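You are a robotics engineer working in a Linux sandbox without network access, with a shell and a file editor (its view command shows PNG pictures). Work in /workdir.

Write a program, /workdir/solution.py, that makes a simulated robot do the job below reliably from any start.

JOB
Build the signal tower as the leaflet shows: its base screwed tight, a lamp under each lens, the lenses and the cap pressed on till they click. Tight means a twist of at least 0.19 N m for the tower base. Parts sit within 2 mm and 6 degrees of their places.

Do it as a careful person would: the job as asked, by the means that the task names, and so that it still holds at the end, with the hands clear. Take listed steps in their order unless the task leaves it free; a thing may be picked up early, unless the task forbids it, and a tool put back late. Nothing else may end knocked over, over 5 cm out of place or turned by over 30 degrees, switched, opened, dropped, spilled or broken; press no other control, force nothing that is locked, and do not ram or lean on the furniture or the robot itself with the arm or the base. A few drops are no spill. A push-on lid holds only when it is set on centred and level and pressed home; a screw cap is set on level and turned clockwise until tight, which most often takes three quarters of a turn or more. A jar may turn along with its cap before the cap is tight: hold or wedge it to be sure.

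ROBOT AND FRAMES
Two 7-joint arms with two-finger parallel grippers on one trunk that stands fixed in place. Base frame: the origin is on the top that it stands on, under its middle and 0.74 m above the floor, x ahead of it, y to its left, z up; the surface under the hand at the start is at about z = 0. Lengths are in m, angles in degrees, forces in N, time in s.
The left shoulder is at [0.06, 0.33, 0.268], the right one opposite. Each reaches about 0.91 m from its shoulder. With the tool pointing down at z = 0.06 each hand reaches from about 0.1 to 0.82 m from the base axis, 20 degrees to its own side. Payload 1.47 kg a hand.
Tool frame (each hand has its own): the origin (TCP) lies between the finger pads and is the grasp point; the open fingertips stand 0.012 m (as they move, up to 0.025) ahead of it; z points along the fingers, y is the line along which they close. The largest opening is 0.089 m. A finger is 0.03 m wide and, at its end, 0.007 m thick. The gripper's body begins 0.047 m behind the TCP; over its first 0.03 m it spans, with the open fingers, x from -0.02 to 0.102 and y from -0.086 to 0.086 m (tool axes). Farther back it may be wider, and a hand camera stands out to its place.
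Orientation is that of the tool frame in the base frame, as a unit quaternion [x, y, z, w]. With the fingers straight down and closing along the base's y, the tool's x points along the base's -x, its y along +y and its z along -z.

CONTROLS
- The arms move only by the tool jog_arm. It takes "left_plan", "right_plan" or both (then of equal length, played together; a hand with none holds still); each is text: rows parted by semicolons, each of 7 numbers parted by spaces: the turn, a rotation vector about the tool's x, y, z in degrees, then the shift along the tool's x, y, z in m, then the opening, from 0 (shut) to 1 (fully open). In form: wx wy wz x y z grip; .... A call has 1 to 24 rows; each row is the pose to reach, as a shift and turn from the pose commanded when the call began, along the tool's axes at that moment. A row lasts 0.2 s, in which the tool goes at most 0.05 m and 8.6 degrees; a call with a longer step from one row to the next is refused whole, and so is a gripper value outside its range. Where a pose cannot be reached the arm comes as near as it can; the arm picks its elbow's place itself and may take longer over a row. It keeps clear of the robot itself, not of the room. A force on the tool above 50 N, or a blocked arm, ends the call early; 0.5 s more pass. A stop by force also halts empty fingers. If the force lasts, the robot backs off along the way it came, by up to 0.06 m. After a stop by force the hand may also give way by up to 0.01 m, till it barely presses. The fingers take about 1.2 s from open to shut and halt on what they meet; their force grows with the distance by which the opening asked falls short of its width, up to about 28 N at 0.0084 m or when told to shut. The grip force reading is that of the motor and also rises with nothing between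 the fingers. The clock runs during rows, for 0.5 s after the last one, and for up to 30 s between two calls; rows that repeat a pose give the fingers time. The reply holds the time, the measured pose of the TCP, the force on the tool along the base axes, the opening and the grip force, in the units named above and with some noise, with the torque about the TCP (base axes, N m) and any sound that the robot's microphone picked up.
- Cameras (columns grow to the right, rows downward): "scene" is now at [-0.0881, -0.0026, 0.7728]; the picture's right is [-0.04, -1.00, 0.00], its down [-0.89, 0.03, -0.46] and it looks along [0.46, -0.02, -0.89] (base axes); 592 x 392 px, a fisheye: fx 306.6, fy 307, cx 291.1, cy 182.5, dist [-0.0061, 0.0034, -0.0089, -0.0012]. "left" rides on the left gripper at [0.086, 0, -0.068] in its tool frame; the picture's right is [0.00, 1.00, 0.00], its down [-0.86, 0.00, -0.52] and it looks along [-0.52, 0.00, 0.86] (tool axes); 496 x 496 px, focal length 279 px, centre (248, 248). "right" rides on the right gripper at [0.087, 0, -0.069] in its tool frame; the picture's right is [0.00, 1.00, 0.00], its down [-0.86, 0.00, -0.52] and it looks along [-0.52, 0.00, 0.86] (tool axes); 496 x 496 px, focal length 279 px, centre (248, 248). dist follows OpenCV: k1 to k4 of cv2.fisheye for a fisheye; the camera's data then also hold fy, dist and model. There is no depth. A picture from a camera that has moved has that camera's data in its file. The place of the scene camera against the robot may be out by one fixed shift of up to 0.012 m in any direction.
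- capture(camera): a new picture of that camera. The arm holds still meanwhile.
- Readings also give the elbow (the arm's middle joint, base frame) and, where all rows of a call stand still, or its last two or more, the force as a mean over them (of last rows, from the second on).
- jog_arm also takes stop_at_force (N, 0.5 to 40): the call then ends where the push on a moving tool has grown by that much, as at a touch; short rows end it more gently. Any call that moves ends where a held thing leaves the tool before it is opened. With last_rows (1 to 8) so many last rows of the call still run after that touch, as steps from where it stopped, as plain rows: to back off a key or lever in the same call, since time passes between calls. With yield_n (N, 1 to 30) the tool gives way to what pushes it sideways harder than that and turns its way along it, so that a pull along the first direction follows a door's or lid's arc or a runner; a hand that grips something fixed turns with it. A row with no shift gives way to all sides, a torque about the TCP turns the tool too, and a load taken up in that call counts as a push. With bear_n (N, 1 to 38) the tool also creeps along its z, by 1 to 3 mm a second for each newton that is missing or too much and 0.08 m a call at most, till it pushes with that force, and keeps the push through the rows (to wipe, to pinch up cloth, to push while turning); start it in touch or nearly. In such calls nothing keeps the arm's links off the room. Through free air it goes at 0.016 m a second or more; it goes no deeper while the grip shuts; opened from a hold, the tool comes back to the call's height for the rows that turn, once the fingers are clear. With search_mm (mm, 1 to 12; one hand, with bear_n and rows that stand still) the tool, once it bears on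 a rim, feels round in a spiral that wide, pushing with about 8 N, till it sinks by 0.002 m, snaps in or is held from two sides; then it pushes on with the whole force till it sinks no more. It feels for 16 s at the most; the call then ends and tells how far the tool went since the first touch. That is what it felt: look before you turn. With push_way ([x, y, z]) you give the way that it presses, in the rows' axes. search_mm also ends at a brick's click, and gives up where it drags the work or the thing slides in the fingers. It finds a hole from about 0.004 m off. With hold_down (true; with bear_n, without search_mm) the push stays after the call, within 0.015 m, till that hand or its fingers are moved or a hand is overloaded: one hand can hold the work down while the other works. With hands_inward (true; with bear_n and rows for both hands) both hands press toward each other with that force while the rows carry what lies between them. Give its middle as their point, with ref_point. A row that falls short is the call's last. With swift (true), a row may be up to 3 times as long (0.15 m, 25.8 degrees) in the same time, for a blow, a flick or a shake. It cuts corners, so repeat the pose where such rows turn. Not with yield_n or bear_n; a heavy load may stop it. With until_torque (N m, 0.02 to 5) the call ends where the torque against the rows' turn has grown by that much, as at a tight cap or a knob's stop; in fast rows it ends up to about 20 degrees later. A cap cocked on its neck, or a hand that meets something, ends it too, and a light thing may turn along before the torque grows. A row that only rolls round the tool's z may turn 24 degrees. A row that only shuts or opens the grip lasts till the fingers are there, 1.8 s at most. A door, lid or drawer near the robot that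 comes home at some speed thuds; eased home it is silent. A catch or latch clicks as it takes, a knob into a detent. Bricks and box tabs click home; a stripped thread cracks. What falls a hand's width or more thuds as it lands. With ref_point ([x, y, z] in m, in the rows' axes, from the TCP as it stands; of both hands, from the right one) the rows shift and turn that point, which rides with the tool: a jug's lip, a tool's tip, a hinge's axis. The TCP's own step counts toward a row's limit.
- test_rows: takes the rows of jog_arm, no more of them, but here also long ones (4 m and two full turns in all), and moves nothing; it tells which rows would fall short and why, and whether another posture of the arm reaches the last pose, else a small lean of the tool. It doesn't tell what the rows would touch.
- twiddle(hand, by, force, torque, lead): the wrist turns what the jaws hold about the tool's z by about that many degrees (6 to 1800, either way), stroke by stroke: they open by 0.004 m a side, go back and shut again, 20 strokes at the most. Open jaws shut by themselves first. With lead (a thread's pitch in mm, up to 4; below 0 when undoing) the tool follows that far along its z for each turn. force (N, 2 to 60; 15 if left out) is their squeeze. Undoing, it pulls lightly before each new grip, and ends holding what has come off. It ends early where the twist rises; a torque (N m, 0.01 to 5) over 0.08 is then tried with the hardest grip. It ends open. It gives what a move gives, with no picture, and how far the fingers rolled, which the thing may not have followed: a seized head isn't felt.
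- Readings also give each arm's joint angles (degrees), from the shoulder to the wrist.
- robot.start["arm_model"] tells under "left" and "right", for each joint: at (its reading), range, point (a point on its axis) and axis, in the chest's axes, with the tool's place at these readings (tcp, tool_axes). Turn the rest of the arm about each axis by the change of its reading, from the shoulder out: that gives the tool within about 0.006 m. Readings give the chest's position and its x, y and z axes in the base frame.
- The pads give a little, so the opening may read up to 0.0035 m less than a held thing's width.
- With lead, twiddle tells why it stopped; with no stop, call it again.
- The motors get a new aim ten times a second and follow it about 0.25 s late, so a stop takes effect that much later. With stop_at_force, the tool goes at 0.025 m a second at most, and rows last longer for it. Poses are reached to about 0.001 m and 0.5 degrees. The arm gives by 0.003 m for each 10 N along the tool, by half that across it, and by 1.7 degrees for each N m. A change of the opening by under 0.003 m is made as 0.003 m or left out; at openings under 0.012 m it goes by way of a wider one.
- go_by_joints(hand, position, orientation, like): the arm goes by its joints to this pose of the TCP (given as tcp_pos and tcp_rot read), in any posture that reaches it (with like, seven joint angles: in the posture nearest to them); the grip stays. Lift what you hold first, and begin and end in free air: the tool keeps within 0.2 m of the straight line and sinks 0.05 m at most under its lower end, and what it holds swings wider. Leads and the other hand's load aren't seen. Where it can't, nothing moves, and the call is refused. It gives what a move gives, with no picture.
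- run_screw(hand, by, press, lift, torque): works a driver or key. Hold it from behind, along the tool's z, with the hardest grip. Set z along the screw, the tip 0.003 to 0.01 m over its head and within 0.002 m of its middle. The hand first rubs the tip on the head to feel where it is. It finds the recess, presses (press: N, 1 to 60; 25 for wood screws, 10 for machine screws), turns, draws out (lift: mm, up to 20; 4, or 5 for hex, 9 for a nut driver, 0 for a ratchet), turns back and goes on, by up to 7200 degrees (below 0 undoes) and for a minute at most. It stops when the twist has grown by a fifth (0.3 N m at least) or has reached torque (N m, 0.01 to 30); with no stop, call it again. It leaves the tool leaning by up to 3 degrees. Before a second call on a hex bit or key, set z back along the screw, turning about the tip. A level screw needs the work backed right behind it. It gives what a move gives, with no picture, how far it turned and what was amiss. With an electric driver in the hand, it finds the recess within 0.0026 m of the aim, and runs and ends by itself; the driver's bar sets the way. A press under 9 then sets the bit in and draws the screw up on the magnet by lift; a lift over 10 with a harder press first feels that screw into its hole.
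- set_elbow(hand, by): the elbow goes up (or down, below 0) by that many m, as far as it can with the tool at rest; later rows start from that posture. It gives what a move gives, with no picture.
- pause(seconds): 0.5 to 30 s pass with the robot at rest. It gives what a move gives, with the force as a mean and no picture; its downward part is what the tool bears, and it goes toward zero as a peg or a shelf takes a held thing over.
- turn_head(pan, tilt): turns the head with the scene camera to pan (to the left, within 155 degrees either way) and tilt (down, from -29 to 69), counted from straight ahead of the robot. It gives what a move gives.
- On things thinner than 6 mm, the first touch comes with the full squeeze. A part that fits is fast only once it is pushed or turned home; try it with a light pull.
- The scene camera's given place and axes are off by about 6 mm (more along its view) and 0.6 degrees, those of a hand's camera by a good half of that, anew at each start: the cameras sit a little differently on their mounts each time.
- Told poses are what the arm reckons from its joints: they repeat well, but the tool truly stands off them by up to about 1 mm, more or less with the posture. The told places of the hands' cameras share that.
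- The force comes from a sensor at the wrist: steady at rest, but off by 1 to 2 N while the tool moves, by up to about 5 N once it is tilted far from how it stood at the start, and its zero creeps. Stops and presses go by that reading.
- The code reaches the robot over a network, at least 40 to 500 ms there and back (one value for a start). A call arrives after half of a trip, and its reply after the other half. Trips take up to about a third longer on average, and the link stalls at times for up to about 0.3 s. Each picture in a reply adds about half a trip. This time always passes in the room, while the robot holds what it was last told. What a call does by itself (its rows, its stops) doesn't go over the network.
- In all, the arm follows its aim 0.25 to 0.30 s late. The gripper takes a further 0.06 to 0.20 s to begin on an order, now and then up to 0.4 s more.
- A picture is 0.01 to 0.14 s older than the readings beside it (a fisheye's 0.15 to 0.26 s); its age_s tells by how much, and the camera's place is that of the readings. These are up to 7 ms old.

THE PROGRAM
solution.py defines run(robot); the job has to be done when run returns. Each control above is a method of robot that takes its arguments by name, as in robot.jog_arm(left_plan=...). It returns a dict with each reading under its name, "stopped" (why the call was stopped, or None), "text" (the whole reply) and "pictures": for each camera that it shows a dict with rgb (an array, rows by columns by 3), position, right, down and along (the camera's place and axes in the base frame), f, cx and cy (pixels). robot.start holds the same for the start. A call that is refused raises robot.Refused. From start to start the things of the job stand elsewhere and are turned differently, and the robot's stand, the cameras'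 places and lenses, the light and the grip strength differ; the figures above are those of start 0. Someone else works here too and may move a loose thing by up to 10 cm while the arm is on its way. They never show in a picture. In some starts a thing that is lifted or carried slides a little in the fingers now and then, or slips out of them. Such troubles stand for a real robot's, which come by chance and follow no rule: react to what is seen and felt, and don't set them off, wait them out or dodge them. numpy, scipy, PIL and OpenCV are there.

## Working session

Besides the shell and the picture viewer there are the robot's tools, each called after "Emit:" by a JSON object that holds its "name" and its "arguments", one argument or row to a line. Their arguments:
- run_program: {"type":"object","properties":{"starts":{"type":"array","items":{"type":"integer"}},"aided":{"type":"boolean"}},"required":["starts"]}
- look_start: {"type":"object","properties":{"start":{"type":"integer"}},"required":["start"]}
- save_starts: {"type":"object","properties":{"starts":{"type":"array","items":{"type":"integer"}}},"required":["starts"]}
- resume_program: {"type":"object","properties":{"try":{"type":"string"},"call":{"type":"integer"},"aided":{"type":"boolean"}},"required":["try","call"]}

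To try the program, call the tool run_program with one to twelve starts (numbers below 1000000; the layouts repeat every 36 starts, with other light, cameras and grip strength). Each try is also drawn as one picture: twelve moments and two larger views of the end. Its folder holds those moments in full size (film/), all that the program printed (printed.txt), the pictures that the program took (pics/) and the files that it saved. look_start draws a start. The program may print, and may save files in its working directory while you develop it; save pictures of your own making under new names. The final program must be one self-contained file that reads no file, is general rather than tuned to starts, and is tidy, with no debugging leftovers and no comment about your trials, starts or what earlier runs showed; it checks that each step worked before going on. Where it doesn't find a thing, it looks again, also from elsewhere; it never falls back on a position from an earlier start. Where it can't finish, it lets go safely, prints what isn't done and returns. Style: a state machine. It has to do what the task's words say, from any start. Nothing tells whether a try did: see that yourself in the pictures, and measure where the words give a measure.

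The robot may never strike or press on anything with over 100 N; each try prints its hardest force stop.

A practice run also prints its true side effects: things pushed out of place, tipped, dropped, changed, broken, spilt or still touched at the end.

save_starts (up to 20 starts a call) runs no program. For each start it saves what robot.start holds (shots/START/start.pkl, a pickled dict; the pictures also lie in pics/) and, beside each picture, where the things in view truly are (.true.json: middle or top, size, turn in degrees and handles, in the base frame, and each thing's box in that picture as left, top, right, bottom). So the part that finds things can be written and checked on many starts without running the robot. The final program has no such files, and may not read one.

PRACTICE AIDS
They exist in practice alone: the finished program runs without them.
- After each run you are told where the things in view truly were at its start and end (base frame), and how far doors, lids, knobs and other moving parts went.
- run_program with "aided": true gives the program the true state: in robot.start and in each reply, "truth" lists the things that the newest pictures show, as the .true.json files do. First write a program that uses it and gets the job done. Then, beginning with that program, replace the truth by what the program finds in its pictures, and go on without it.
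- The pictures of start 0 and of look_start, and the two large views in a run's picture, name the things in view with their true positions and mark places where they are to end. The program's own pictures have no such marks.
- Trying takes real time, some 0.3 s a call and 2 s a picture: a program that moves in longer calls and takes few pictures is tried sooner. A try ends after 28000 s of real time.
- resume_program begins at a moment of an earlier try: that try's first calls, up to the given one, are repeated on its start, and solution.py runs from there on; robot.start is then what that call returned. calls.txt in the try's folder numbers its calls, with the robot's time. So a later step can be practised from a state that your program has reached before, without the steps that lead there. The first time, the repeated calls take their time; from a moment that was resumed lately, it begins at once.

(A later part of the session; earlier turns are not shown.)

View /workdir/tmp/a.png

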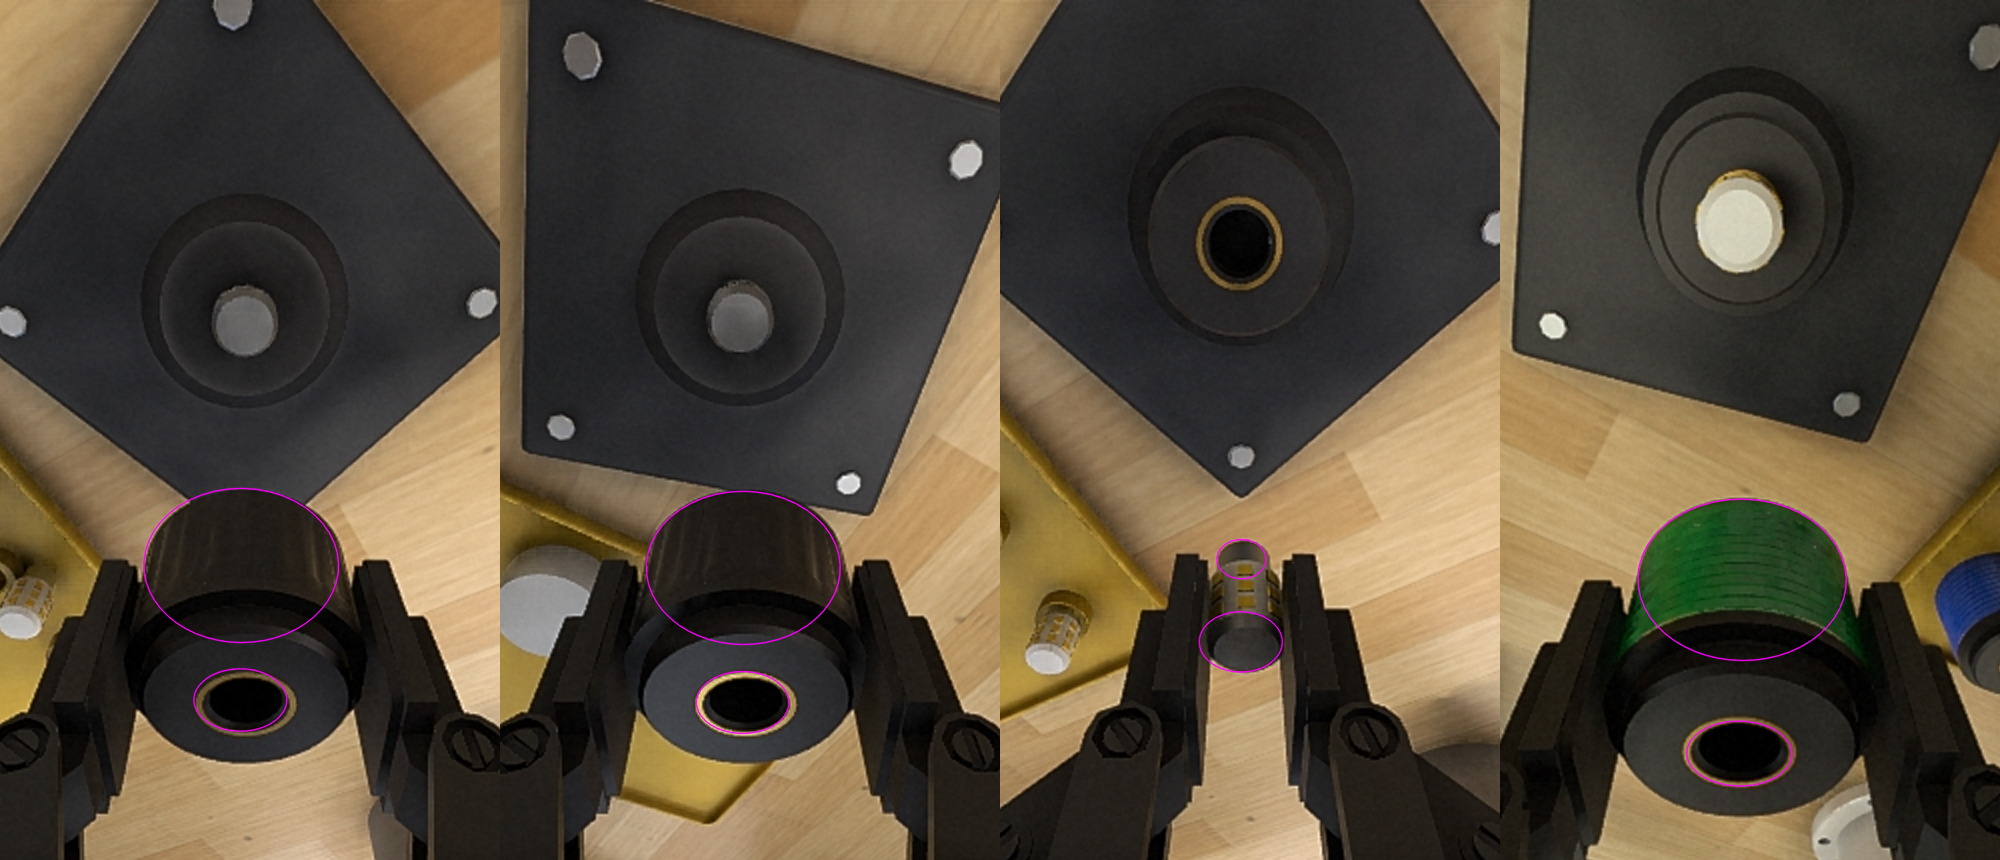

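```bash
cd /workdir && cat src/motion.py && cat build.sh
```

```text
# ---------------------------------------------------------------------------- the hands

FULL_GAP, SHOULDER_HEIGHT, WRIST_LENGTH = 0.0888, 0.268, 0.247
NEAREST_WRIST, FARTHEST_WRIST, WIDEST_TURN = 0.212, 0.60, 130
ROW_SHIFT, ROW_TURN, ROWS_A_CALL = 0.03, 8.0, 20
PARK_POSTURE = [35, -40, -20, 135, -12, 80, 20]


class Trouble(Exception):
    """A move or a check went wrong; the message says what."""


@dataclass(frozen=True, eq=False)
class Pose:
    """A pose of the tool: its camera lies toward the azimuth turn, and it leans to that side."""
    point: np.ndarray
    turn: float
    lean: float = 0.0

    @property
    def axes(self):
        return Rotation.from_euler("ZYX", [self.turn, self.lean, 180], degrees=True).as_matrix()

    @property
    def wrist(self):
        return self.to_base([0, 0, -WRIST_LENGTH])

    def to_base(self, local):
        return self.point + np.asarray(local) @ self.axes.T

    def shifted(self, shift):
        return replace(self, point=self.point + shift)

    def with_point(self, local, point):
        """This pose, shifted so that a point of the tool's frame comes to the given point."""
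        return self.shifted(point - self.to_base(local))

    def holds(self, part):
        """The part in the tool's frame."""
        return part.moved((part.centre - self.point) @ self.axes, part.axis @ self.axes)

    def carries(self, load):
        """A part given in the tool's frame, in the base frame."""
        return load.moved(self.to_base(load.centre), self.axes @ load.axis)


def line(start, end, shift=ROW_SHIFT, turn=ROW_TURN):
    """Evenly spaced poses after start, up to end."""
    swing = np.hypot(end.turn - start.turn, end.lean - start.lean)
    count = int(max(np.linalg.norm(end.point - start.point) / shift, swing / turn)) + 1
    return [Pose(start.point + t * (end.point - start.point), start.turn + t * (end.turn - start.turn),
                 start.lean + t * (end.lean - start.lean)) for t in np.arange(1, count + 1) / count]


def tip_reach(gap):
    """How far the fingertips stand ahead of the TCP at this opening."""
    return float(np.interp(gap, [0, 0.018, 0.036, 0.05, 0.0707, 0.0888],
                           [0.0245, 0.0254, 0.0245, 0.0231, 0.0186, 0.012]))


def hand_points(*gaps):
    """Points on the hand's surface in the tool's frame, with the fingers at each of these openings."""
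    finger = ((0, 0), (0.007, 0), (0.010, 0.010), (0.013, 0.020), (0.018, 0.040), (0.030, 0.048), (0.045, 0.056))
    points = [(x, side * (gap / 2 + out), tip_reach(gap) - back) for gap in gaps for side in (1, -1)
              for x in np.linspace(-0.015, 0.015, 5) for out, back in finger]
    points += [(x, y, -0.047) for x in np.linspace(-0.02, 0.104, 7) for y in np.linspace(-0.045, 0.045, 5)]
    wrist = [circle(np.array([0, 0, z]), 0.05, count=12) for z in np.arange(-0.08, -0.31, -0.04)]
    return np.vstack([points] + wrist)


class Hand:
    """One arm with its gripper and camera."""

    def __init__(self, side, robot, readings):
        self.side, self.robot, self.readings = side, robot, readings
        self.shoulder = PEDESTALS[side] + SHOULDER_HEIGHT * UP
        self.sign = np.sign(self.shoulder[1])
        self.parking = Pose(np.array([0.30, 0.40 * self.sign, 0.34]), 0.0)
        self.mount = np.zeros(6)
        self.opening = FULL_GAP
        self.load = None            # the held part, in the tool's frame

    def reading(self, name):
        return np.array(self.readings[f"{self.side}_{name}"], float)

    @property
    def gap(self):
        return float(self.reading("finger_gap"))

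    @property
    def pose(self):
        axes = Rotation.from_quat(self.reading("tcp_rot")).as_matrix()
        return Pose(self.reading("tcp_pos"), azimuth(axes[:, 1]) + 90, -np.degrees(np.arcsin(axes[2, 0])))

    def call(self, control, **arguments):
        try:
            reply = getattr(self.robot, control)(**arguments)
        except self.robot.Refused as refusal:
            raise Trouble(f"{control} was refused: {refusal}") from refusal
        self.readings.update(reply)
        return reply

    def look(self):
        picture = self.call("capture", camera=self.side)["pictures"][self.side]
        return View(picture, self.mount, self.gap, holding=self.load is not None)

    def plan(self, poses):
        """These poses as rows from where the tool stands."""
        here, turned = self.reading("tcp_pos"), Rotation.from_quat(self.reading("tcp_rot")).as_matrix()
        rows = [np.r_[Rotation.from_matrix(turned.T @ pose.axes).as_rotvec(degrees=True),
                      (pose.point - here) @ turned, self.opening / FULL_GAP] for pose in poses]
        return {f"{self.side}_plan": ";".join(" ".join(f"{value:.5f}" for value in row) for row in rows)}

    def jog(self, poses, **options):
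        """Goes through these poses; returns why it was stopped, or None."""
        for first in range(0, len(poses), ROWS_A_CALL):
            stopped = self.call("jog_arm", **self.plan(poses[first:first + ROWS_A_CALL]), **options)["stopped"]
            if stopped:
                return stopped
        return None

    def way_to(self, pose, shift=ROW_SHIFT):
        start = self.pose
        return line(replace(start, turn=pose.turn + wrap(start.turn - pose.turn)), pose, shift)

    def follow(self, poses):
        stopped = self.jog(poses + poses[-1:] * 2)
        if stopped:
            raise Trouble(f"the {self.side} arm was stopped: {stopped}")
        if np.linalg.norm(self.pose.point - poses[-1].point) > 0.006:
            raise Trouble(f"the {self.side} arm fell short")

    def move(self, pose):
        self.follow(self.way_to(pose))

    def settle(self, pose):
        """Takes out what is left between the tool and this pose."""
        for _ in range(3):
            if np.linalg.norm(self.pose.point - pose.point) > 0.0003:
                self.move(pose)

    def feel(self, pose, force):
        """Goes gently toward the pose; tells whether it met something on the way."""
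        return self.jog(self.way_to(pose, 0.004) + [pose], stop_at_force=force) is not None

    def set_opening(self, opening):
        self.opening = opening
        self.call("jog_arm", **{f"{self.side}_plan": f"0 0 0 0 0 0 {opening / FULL_GAP:.4f}"})

    def has_load(self):
        return self.load is not None and abs(self.gap - 2 * self.load.shape.radius) < 0.004

    def points(self):
        """Points on the hand and on what it holds, in the tool's frame."""
        points = hand_points(self.gap)
        return points if self.load is None else np.vstack([points, self.load.outline()])

    def outward(self, pose):
        """The turn at which the wrist's last joint is in the middle of its range."""
        return azimuth(pose.wrist - self.shoulder)

    def unwound(self, pose):
        middle = self.outward(pose)
        return replace(pose, turn=middle + wrap(pose.turn - middle))

    def strain(self, pose):
        """A cost that grows as the pose nears the limits of the arm."""
        reach = np.linalg.norm(pose.wrist - self.shoulder)
        turn = abs(wrap(pose.turn - self.outward(pose)))
        return ((turn / 70) ** 2 + 10 * max(turn - WIDEST_TURN, 0)
                + 4000 * max(NEAREST_WRIST - reach, 0) + 4000 * max(reach - FARTHEST_WRIST, 0))

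    def travel(self, goal, clearance):
        """Goes to the goal, up and over whatever stands in the way, no higher than needed."""
        start, goal = self.unwound(self.pose), self.unwound(goal)
        way = [start] + line(start, goal, ROW_SHIFT / 2, ROW_TURN / 2)
        points = self.points()
        needed = []
        for pose in way:
            clear = clearance.depth(pose.to_base(points), 0.016) + 0.015
            room = np.sqrt(max(NEAREST_WRIST ** 2 - apart(pose.wrist, self.shoulder) ** 2, 0))
            folded = room + SHOULDER_HEIGHT - pose.wrist[2] if room else 0
            needed.append(pose.point[2] + max(clear, folded, 0))
        needed = ndimage.maximum_filter1d(np.minimum(needed, 0.42), 3)
        heights = np.minimum(np.maximum.accumulate(needed), np.maximum.accumulate(needed[::-1])[::-1])
        corners = [pose.shifted((z - pose.point[2]) * UP) for pose, z in zip(way, heights)]
        corners = [start] + corners[:-1:2] + [corners[-1], goal]
        self.follow([pose for a, b in zip(corners, corners[1:]) for pose in line(a, b, 1.5 * ROW_SHIFT, 8.4)])

    def reset_posture(self):
        """Goes to the parking place by its joints, which also brings the elbow up and out."""
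        start = self.pose
        self.jog(self.way_to(replace(start, point=np.array([min(start.point[0], 0.38), start.point[1], 0.36]))))
        self.call("go_by_joints", hand=self.side, position=self.parking.point.tolist(),
                  orientation=Rotation.from_matrix(self.parking.axes).as_quat().tolist(), like=PARK_POSTURE)
#!/bin/bash
# build.sh [dev]  -> solution.py
cd /workdir
cat src/vision.py src/room.py src/motion.py src/job.py > tmp/sol.py
cp tmp/sol.py solution.py
if [ "$1" = dev ]; then cat src/dev.py >> solution.py; fi
python3 -c "import ast;ast.parse(open('solution.py').read())" && wc -l solution.py
```

```bash
cd /workdir && cat src/job.py
```

```text
# ---------------------------------------------------------------------------- the job

SURVEY_PLACES = ((0.26, 0.38), (0.42, 0.34), (0.42, 0.13), (0.25, 0.12))
SEARCH_PLACES = SURVEY_PLACES + ((0.34, 0.0), (0.14, 0.15), (0.36, 0.52), (0.54, 0.44), (0.18, 0.54),
                                 (0.02, 0.16), (0.0, 0.52))
SIGHT_DISTANCES = (0.13, 0.16, 0.20, 0.25, 0.30)
FINGER_ROOM = 0.016
TIGHT_TORQUE, CLICK_FORCE = 0.30, 30.0
ATTEMPTS_A_PART = 14


class State(Enum):
    PREPARE = auto()
    SURVEY = auto()
    CALIBRATE = auto()
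    CHOOSE = auto()
    SEARCH = auto()
    APPROACH = auto()
    GRIP = auto()
    TURN_OVER = auto()
    PUT_DOWN = auto()
    CARRY = auto()
    SEAT = auto()
    SCREW = auto()
    PRESS = auto()
    INSPECT = auto()
    RECOVER = auto()
    FINISH = auto()
    END = auto()


def sighting(pose, target, distance):
    """The pose, shifted so that its camera sees the target from this far, along the fingers."""
    return pose.with_point([0.086 - 0.09 * distance, 0, distance - 0.068], target)


def grasp_pose(part, turn, lean, ground):
    """Where the tool stands to take the part."""
    pose = Pose(part.top, turn, lean)
    reach = tip_reach(2 * part.shape.radius)
    depth = part.shape.grip_depth if not part.lying else part.shape.radius + 0.007
    pose = pose.with_point([0, 0, reach - 0.008], part.top - (depth - 0.008) * UP)
    lowest = pose.to_base([[x, 0, reach] for x in (-0.015, 0.015)])[:, 2].min()
    return pose.shifted(max(ground + 0.002 - lowest, 0) * UP)


def search_pattern(step, rounds):
    """Level offsets on a honeycomb, from the middle outward."""
    span = range(-rounds, rounds + 1)
    offsets = [step * (i * heading(0) + j * heading(60)) for i in span for j in span if abs(i + j) <= rounds]
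    return sorted(offsets, key=lambda offset: (round(np.linalg.norm(offset), 5), -round(abs(offset[0]), 5)))


class Job:
    """The state machine; each state is a method that returns the next state."""

    def __init__(self, robot):
        readings = dict(robot.start)
        self.hands = [Hand(side, robot, readings) for side in ("left", "right")]
        self.hand = self.hands[0]
        self.room = Room()
        self.part = None
        self.grasp = None
        self.attempts = 0
        self.search_places = []
        self.trouble = None

    def run(self):
        state = State.PREPARE
        while state is not State.END:
            try:
                state = self.step(state)
            except Trouble as trouble:
                self.trouble = str(trouble)
                state = State.END if state is State.FINISH else State.RECOVER
        left = LEAFLET[len(self.room.tower):]
        print(f"Not done: {', '.join(left)} ({self.trouble})." if left else "The tower is built.")

    def step(self, state):
        return getattr(self, state.name.lower())()

    # ------------------------------------------------------------------------ helpers

    @property
    def wanted(self):
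        return LEAFLET[len(self.room.tower)]

    def travel(self, goal):
        self.hand.travel(goal, Clearance(self.room.heights()))

    def use(self, hand):
        """Takes this hand for the next moves, with the other one out of the way."""
        if hand is not self.hand:
            self.travel(self.hand.parking)
            self.hand = hand

    def hand_on_side(self, point):
        return self.hands[0 if point[1] > 0 else 1]

    def best_pose(self, poses, points, clearance):
        return min(poses, key=lambda pose: self.hand.strain(pose) + clearance.cost(pose.to_base(points)))

    def overlook(self, target):
        """A view of the table round the target from high up."""
        poses = [Pose(target, turn, -8).with_point([0.01, 0, 0.31], target) for turn in range(-180, 180, 15)]
        self.travel(self.best_pose(poses, self.hand.points(), Clearance(self.room.heights())))
        return self.hand.look()

    def plan_grasp(self, part):
        """The hand, the grasp and the viewpoint before it that keep clearest of things and limits."""
        width = 2 * part.shape.radius
        points = hand_points(width, width + FINGER_ROOM)
        around, everything = Clearance(self.room.heights(without=part)), Clearance(self.room.heights())
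        ground = self.room.ground(part.centre)
        if part.upright:
            options = [(turn, lean, 0.4 * lean) for turn in range(-180, 180, 10) for lean in (0, 10, 18, 25)]
        elif part.lying:
            along = azimuth(part.axis)
            options = [(along, 30, 0), (along + 180, 0, 60), (along, 0, 60)]
        else:
            options = [(turn, 30, 0) for turn in range(-180, 180, 10)]
        plans = []
        for hand in self.hands:
            crossing = np.clip(-60 * hand.sign * part.centre[1], 0, None) + (hand is not self.hand)
            for turn, lean, extra in options:
                grasp = grasp_pose(part, turn, lean, ground)
                cost = crossing + extra + hand.strain(grasp) + around.cost(grasp.to_base(points))
                for distance in SIGHT_DISTANCES:
                    sight = sighting(grasp if part.upright else replace(grasp, lean=0), part.top, distance)
                    plans.append((cost + 25 * distance + 0.7 * hand.strain(sight)
                                  + everything.cost(sight.to_base(points)), hand, grasp, sight))
        return min(plans, key=lambda plan: plan[0])[1:]

    def let_go(self):
        """Opens the fingers and lifts them off the part."""
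        hand, load = self.hand, self.hand.load
        hand.set_opening(2 * load.shape.radius + FINGER_ROOM)
        hand.load = None
        lowest = hand.pose.to_base(hand.points())[:, 2].min()
        hand.move(hand.pose.shifted((hand.pose.carries(load).top[2] + 0.012 - lowest) * UP))

    def over_tower(self, top, gap):
        """An upright pose with the fingertips at this height on the tower's axis."""
        point = self.room.foot.centre + (top + tip_reach(gap)) * UP
        turn = self.hand.pose.turn
        poses = [Pose(point, turn + change) for change in range(-180, 180, 15)]
        clearance, points = Clearance(self.room.heights(tower=False)), hand_points(gap)
        return min(poses, key=lambda pose: self.hand.strain(pose) + clearance.cost(pose.to_base(points))
                   + abs(pose.turn - turn) / 15)

    # ------------------------------------------------------------------------ states

    def prepare(self):
        for hand in sorted(self.hands, key=lambda hand: -abs(hand.pose.point[1])):
            hand.reset_posture()
        return State.SURVEY

    def survey(self):
        self.views = {}
        for hand in self.hands:
            self.use(hand)
            self.views[hand] = [self.overlook(np.array([x, y * hand.sign, 0])) for x, y in SURVEY_PLACES]
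        views = sum(self.views.values(), [])
        self.room.chart(views)
        for view in views:
            self.room.note(view)
        if not self.room.foot:
            raise Trouble("the foot wasn't found")
        return State.CALIBRATE

    def calibrate(self):
        for hand in self.hands[::-1]:
            self.use(hand)
            for _ in range(3):
                views = []
                for change, distance, ahead in ((0, 0.24, 0.02), (-75, 0.18, 0.04), (0, 0.17, 0.05), (75, 0.20, 0.02)):
                    target = self.room.foot.centre + BOLT_TOP * UP
                    turn = hand.outward(Pose(target, 0)) + change
                    pose = Pose(target, turn).with_point([ahead, 0, distance - 0.068], target)
                    self.travel(pose)
                    views.append(hand.look())
                    self.room.foot = find_foot(views[-1]) or self.room.foot
                result = calibrate(views)
                if result:
                    break
            else:
                raise Trouble("the views of the foot don't agree")
            hand.mount, self.room.foot = result
        return State.CHOOSE

    def choose(self):
        if len(self.room.tower) == len(LEAFLET):
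            return State.FINISH
        socket = self.wanted not in ("lamp", "cap")
        parts = [part for part in self.room.parts if part.kind == self.wanted or (socket and part.kind == "lens")]
        if not parts:
            return State.SEARCH
        self.attempts += 1
        if self.attempts > ATTEMPTS_A_PART:
            return State.FINISH
        self.part = min(parts, key=lambda part: (part.kind != self.wanted, not part.upright,
                                                 apart(part.centre, self.room.foot.centre)))
        return State.APPROACH

    def search(self):
        if not self.search_places:
            self.trouble = f"no {self.wanted} was found"
            return State.FINISH
        target = self.search_places.pop(0)
        self.use(self.hand_on_side(target))
        self.room.note(self.overlook(target))
        return State.CHOOSE

    def plan_search(self, likely):
        places = [np.array([x, y * sign, 0]) for x, y in SEARCH_PLACES for sign in (1, -1)]
        self.search_places = [likely * [1, 1, 0]] + sorted(places, key=lambda place: apart(place, likely))

    def approach(self):
        """Looks at the part from above and again from just over it, with the fingers ready."""
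        self.plan_search(self.part.centre)
        hand, grasp, sight = self.plan_grasp(self.part)
        self.use(hand)
        hand.opening = 2 * self.part.shape.radius + FINGER_ROOM
        self.travel(sight)
        above = hand.look()
        self.room.forget(self.part)
        seen = [part for part in self.room.note(above) if part.family == self.part.family
                and apart(part.centre, self.part.centre) < 0.02]
        if not seen or seen[0].upright != self.part.upright or seen[0].axis @ self.part.axis < 0.85:
            return State.CHOOSE
        part = seen[0]
        ground = self.room.ground(part.centre)
        if part.lying:
            grasp = replace(grasp, turn=grasp.turn + wrap(azimuth(part.axis) - azimuth(self.part.axis)))
        grasp = grasp_pose(part, grasp.turn, grasp.lean, ground)
        lowest = grasp.to_base(hand.points())[:, 2].min()
        over = grasp.shifted((part.top[2] + 0.012 - lowest) * UP)
        hand.travel(over, Clearance(self.room.heights(without=part)))
        if part.upright:
            close = hand.look()
            found = measure([above, close], measure([above], part) or part)
            if not found or abs(found.top[2] - part.top[2]) > 0.008:
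                return State.CHOOSE
            part.centre = found.centre
            if part.family == "socket":
                part.wall = see_wall(close, part, [])
                part.kind = wall_kind(part.wall)
            grasp = grasp_pose(part, grasp.turn, grasp.lean, part.at(0)[2])
        if part.upright and part.kind != self.wanted:
            return State.CHOOSE
        self.part, self.grasp = part, grasp
        return State.GRIP

    def grip(self):
        hand, part, grasp = self.hand, self.part, self.grasp
        over = replace(grasp, point=np.r_[grasp.point[:2], hand.pose.point[2]])
        hand.move(over)
        if hand.feel(grasp, 5) and hand.pose.point[2] > grasp.point[2] + 0.004:
            raise Trouble(f"the fingers met something over the {part.kind}")
        hand.settle(replace(grasp, point=np.r_[grasp.point[:2], max(grasp.point[2], hand.pose.point[2])]))
        hand.set_opening(0.0)
        hand.load = hand.pose.holds(part)
        hand.load.centre[1] = 0
        self.room.forget(part)
        if not hand.has_load():
            raise Trouble(f"the fingers missed the {part.kind}")
        hand.move(hand.pose.shifted(0.02 * UP))
        return State.CARRY if part.upright else State.TURN_OVER

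    def turn_over(self):
        """Sets a fallen part down a quarter turn nearer to upright, or lying so that it can be."""
        return self.set_down(self.grasp.lean - 90 if self.grasp.lean else 0)

    def put_down(self):
        return self.set_down(self.grasp.lean)

    def set_down(self, lean):
        hand, load = self.hand, self.hand.load
        heights = self.room.heights()
        clearance = Clearance(heights)
        taken = (heights > 0) | ~np.isin(self.room.sorts, (WOOD,))
        space = cv2.distanceTransform(np.uint8(~taken), cv2.DIST_L2, 3) * CELL
        points = np.vstack([hand_points(hand.gap, hand.gap + FINGER_ROOM), load.outline()])
        here = hand.pose.point
        plans = []
        for place in self.room.places[::10, ::10].reshape(-1, 3):
            room = lookup(space, place) - load.shape.radius
            if room < 0.015 or not 0.24 < apart(place, hand.shoulder) < 0.55 or place[0] < 0.12:
                continue
            for turn in range(-180, 180, 20):
                pose = Pose(place, turn, lean)
                part = pose.carries(load)
                pose = pose.with_point(load.centre, place + (part.half_height + 0.001) * UP)
                facing = abs(wrap(azimuth(part.axis) - hand.outward(pose))) / 15 if part.lying and not lean else 0
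                plans.append((hand.strain(pose) + 20 * apart(place, here) + 200 * max(0.05 - room, 0)
                              + facing, pose))
        plans = sorted(plans, key=lambda plan: plan[0])[:600]
        pose = min(plans, key=lambda plan: plan[0] + clearance.cost(plan[1].to_base(points)))[1]
        hand.travel(pose.shifted(0.018 * UP), clearance)
        hand.feel(pose.shifted(-0.012 * UP), 3)
        part = hand.pose.carries(load)
        self.let_go()
        self.room.parts.append(part.moved(part.centre, part.axis * [1, 1, 0] if part.lying else part.axis.round()))
        return State.CHOOSE

    def carry(self):
        """Brings the part beside the tower's top and finds where it has to go."""
        hand, room = self.hand, self.room
        for _ in range(3):
            goal = room.on_tower(room.tower + [self.wanted])
            target = room.foot.centre + room.tower_top() * UP
            around, everything = Clearance(room.heights(tower=False)), Clearance(room.heights())
            points = hand_points(hand.gap, hand.gap + FINGER_ROOM)
            plans = []
            for turn in range(-180, 180, 10):
                seat = Pose(target, turn, self.grasp.lean).with_point(hand.load.centre, goal.centre)
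                cost = hand.strain(seat) + around.cost(seat.to_base(points)) + abs(wrap(turn - hand.pose.turn)) / 60
                for distance in SIGHT_DISTANCES[:3]:
                    sight = (sighting(seat, target, distance) if room.tower
                             else seat.with_point([0.05, 0, distance - 0.04], target))
                    plans.append((cost + 25 * distance + 0.7 * hand.strain(sight)
                                  + everything.cost(sight.to_base(hand.points())), seat, sight))
            _, seat, sight = min(plans, key=lambda plan: plan[0])
            hand.travel(sight, everything)
            view = hand.look()
            foot = find_foot(view)
            if room.tower:
                top = spot(view, room.on_tower(room.tower), 0.02)
                axis = top and top.centre * [1, 1, 0]
            else:
                axis = foot and foot.centre
            if axis is not None and apart(axis, target) < 0.02:
                room.foot = Foot(axis, (foot or room.foot).turn)
                self.seat_pose = seat.shifted(axis - target * [1, 1, 0])
                return State.SEAT
            room.foot = foot or find_foot(self.overlook(room.foot.centre)) or room.foot
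        raise Trouble("the tower's top doesn't look as it should")

    def seat(self):
        """Lowers the part on to its place, and tries round about where it meets a rim."""
        hand, lamp = self.hand, self.wanted == "lamp"
        rest = self.seat_pose.shifted((BASE_LOOSE - BASE_SEAT if self.wanted == "base" else 0) * UP)
        rim = SOCKET_DEPTH if lamp else SPIGOT
        bottom = rest.carries(hand.load).at(0)[2]
        hand.move(rest.shifted(max(self.room.tower_top() + 0.012 - bottom, hand.pose.point[2] - rest.point[2]) * UP))
        for offset in search_pattern(0.0014 if lamp else 0.002, 3):
            pose = rest.shifted(Pose(offset, rest.turn).to_base(offset) - offset)
            hand.move(pose.shifted((rim + 0.004) * UP))
            hand.settle(pose.shifted((rim + 0.004) * UP))
            hand.feel(pose.shifted(-0.006 * UP), 4)
            if not hand.has_load():
                raise Trouble(f"the {self.wanted} slipped out")
            if hand.pose.point[2] - rest.point[2] < 0.55 * rim:
                self.let_go()
                return {"base": State.SCREW, "lamp": State.INSPECT}.get(self.wanted, State.PRESS)
            hand.move(hand.pose.shifted(0.004 * UP))
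        raise Trouble(f"the {self.wanted} doesn't go on")

    def screw(self):
        hand, shape = self.hand, SHAPES["base"]
        width = 2 * shape.radius
        pose = self.over_tower(BASE_LOOSE + shape.height - 0.031, width)
        hand.move(replace(pose, point=np.r_[pose.point[:2], max(hand.pose.point[2], pose.point[2] + 0.045)]))
        if hand.feel(pose, 5):
            raise Trouble("the fingers met something over the base")
        for _ in range(4):
            hand.settle(replace(hand.pose, point=np.r_[pose.point[:2], hand.pose.point[2]], lean=0))
            if hand.call("twiddle", hand=hand.side, by=720, force=25, torque=0.15, lead=1000 * THREAD_PITCH)["stopped"]:
                break
        hand.opening = width + FINGER_ROOM
        pose = replace(pose, point=pose.point - (BASE_LOOSE - BASE_SEAT) * UP)
        for _ in range(6):
            hand.follow(line(hand.unwound(hand.pose), hand.unwound(pose)))
            hand.settle(pose)
            hand.set_opening(0.0)
            slack = hand.reading("wrist_torque")[2]
            here = hand.pose
            stopped = hand.jog(line(here, replace(here, turn=here.turn - 59), turn=3),
                               bear_n=12, until_torque=TIGHT_TORQUE)
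            twist = hand.reading("wrist_torque")[2] - slack
            hand.set_opening(width + FINGER_ROOM)
            if stopped and abs(twist) > 0.22:
                hand.move(hand.pose.shifted(0.045 * UP))
                return State.INSPECT
        raise Trouble("the base doesn't come tight")

    def press(self):
        """Presses on the part's top with the fingertips till it clicks, giving way sideways."""
        hand, gap = self.hand, 0.020
        goal = self.room.on_tower(self.room.tower + [self.wanted])
        pose = self.over_tower(goal.top[2], gap)
        hand.opening = gap
        hand.move(pose.shifted(0.022 * UP))
        hand.set_opening(gap)
        hand.settle(pose.shifted(0.008 * UP))
        zero = hand.reading("ft_force")
        hand.feel(pose.shifted(-0.004 * UP), 4)
        clicked = False
        for _ in range(14):
            force = hand.reading("ft_force") - zero
            if clicked or force[2] > CLICK_FORCE:
                break
            hand.jog([hand.pose.shifted(np.r_[0.00015 * force[:2], -0.0014])] * 3)
            clicked = "snap" in hand.readings["text"]
        hand.move(pose.shifted(0.025 * UP))
        if not clicked:
            raise Trouble(f"the {self.wanted} didn't click")
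        return State.INSPECT

    def inspect(self):
        """Looks from aslant whether the part sits at its place and height."""
        hand, room = self.hand, self.room
        goal = room.on_tower(room.tower + [self.wanted])
        hand.opening = 0.075
        hand.move(replace(hand.pose, point=goal.top + 0.055 * UP))
        found = spot(hand.look(), goal, 0.02)
        self.found = found and found.centre - goal.centre
        if not found or apart(found.centre, goal.centre) > 0.0025:
            raise Trouble(f"the {self.wanted} doesn't sit on the tower")
        room.tower.append(self.wanted)
        self.attempts = 0
        return State.CHOOSE

    def recover(self):
        return State.FINISH

    def finish(self):
        hand = self.hand
        if hand.load is None:
            self.travel(hand.parking)
        return State.END


def run(robot):
    Job(robot).run()
```

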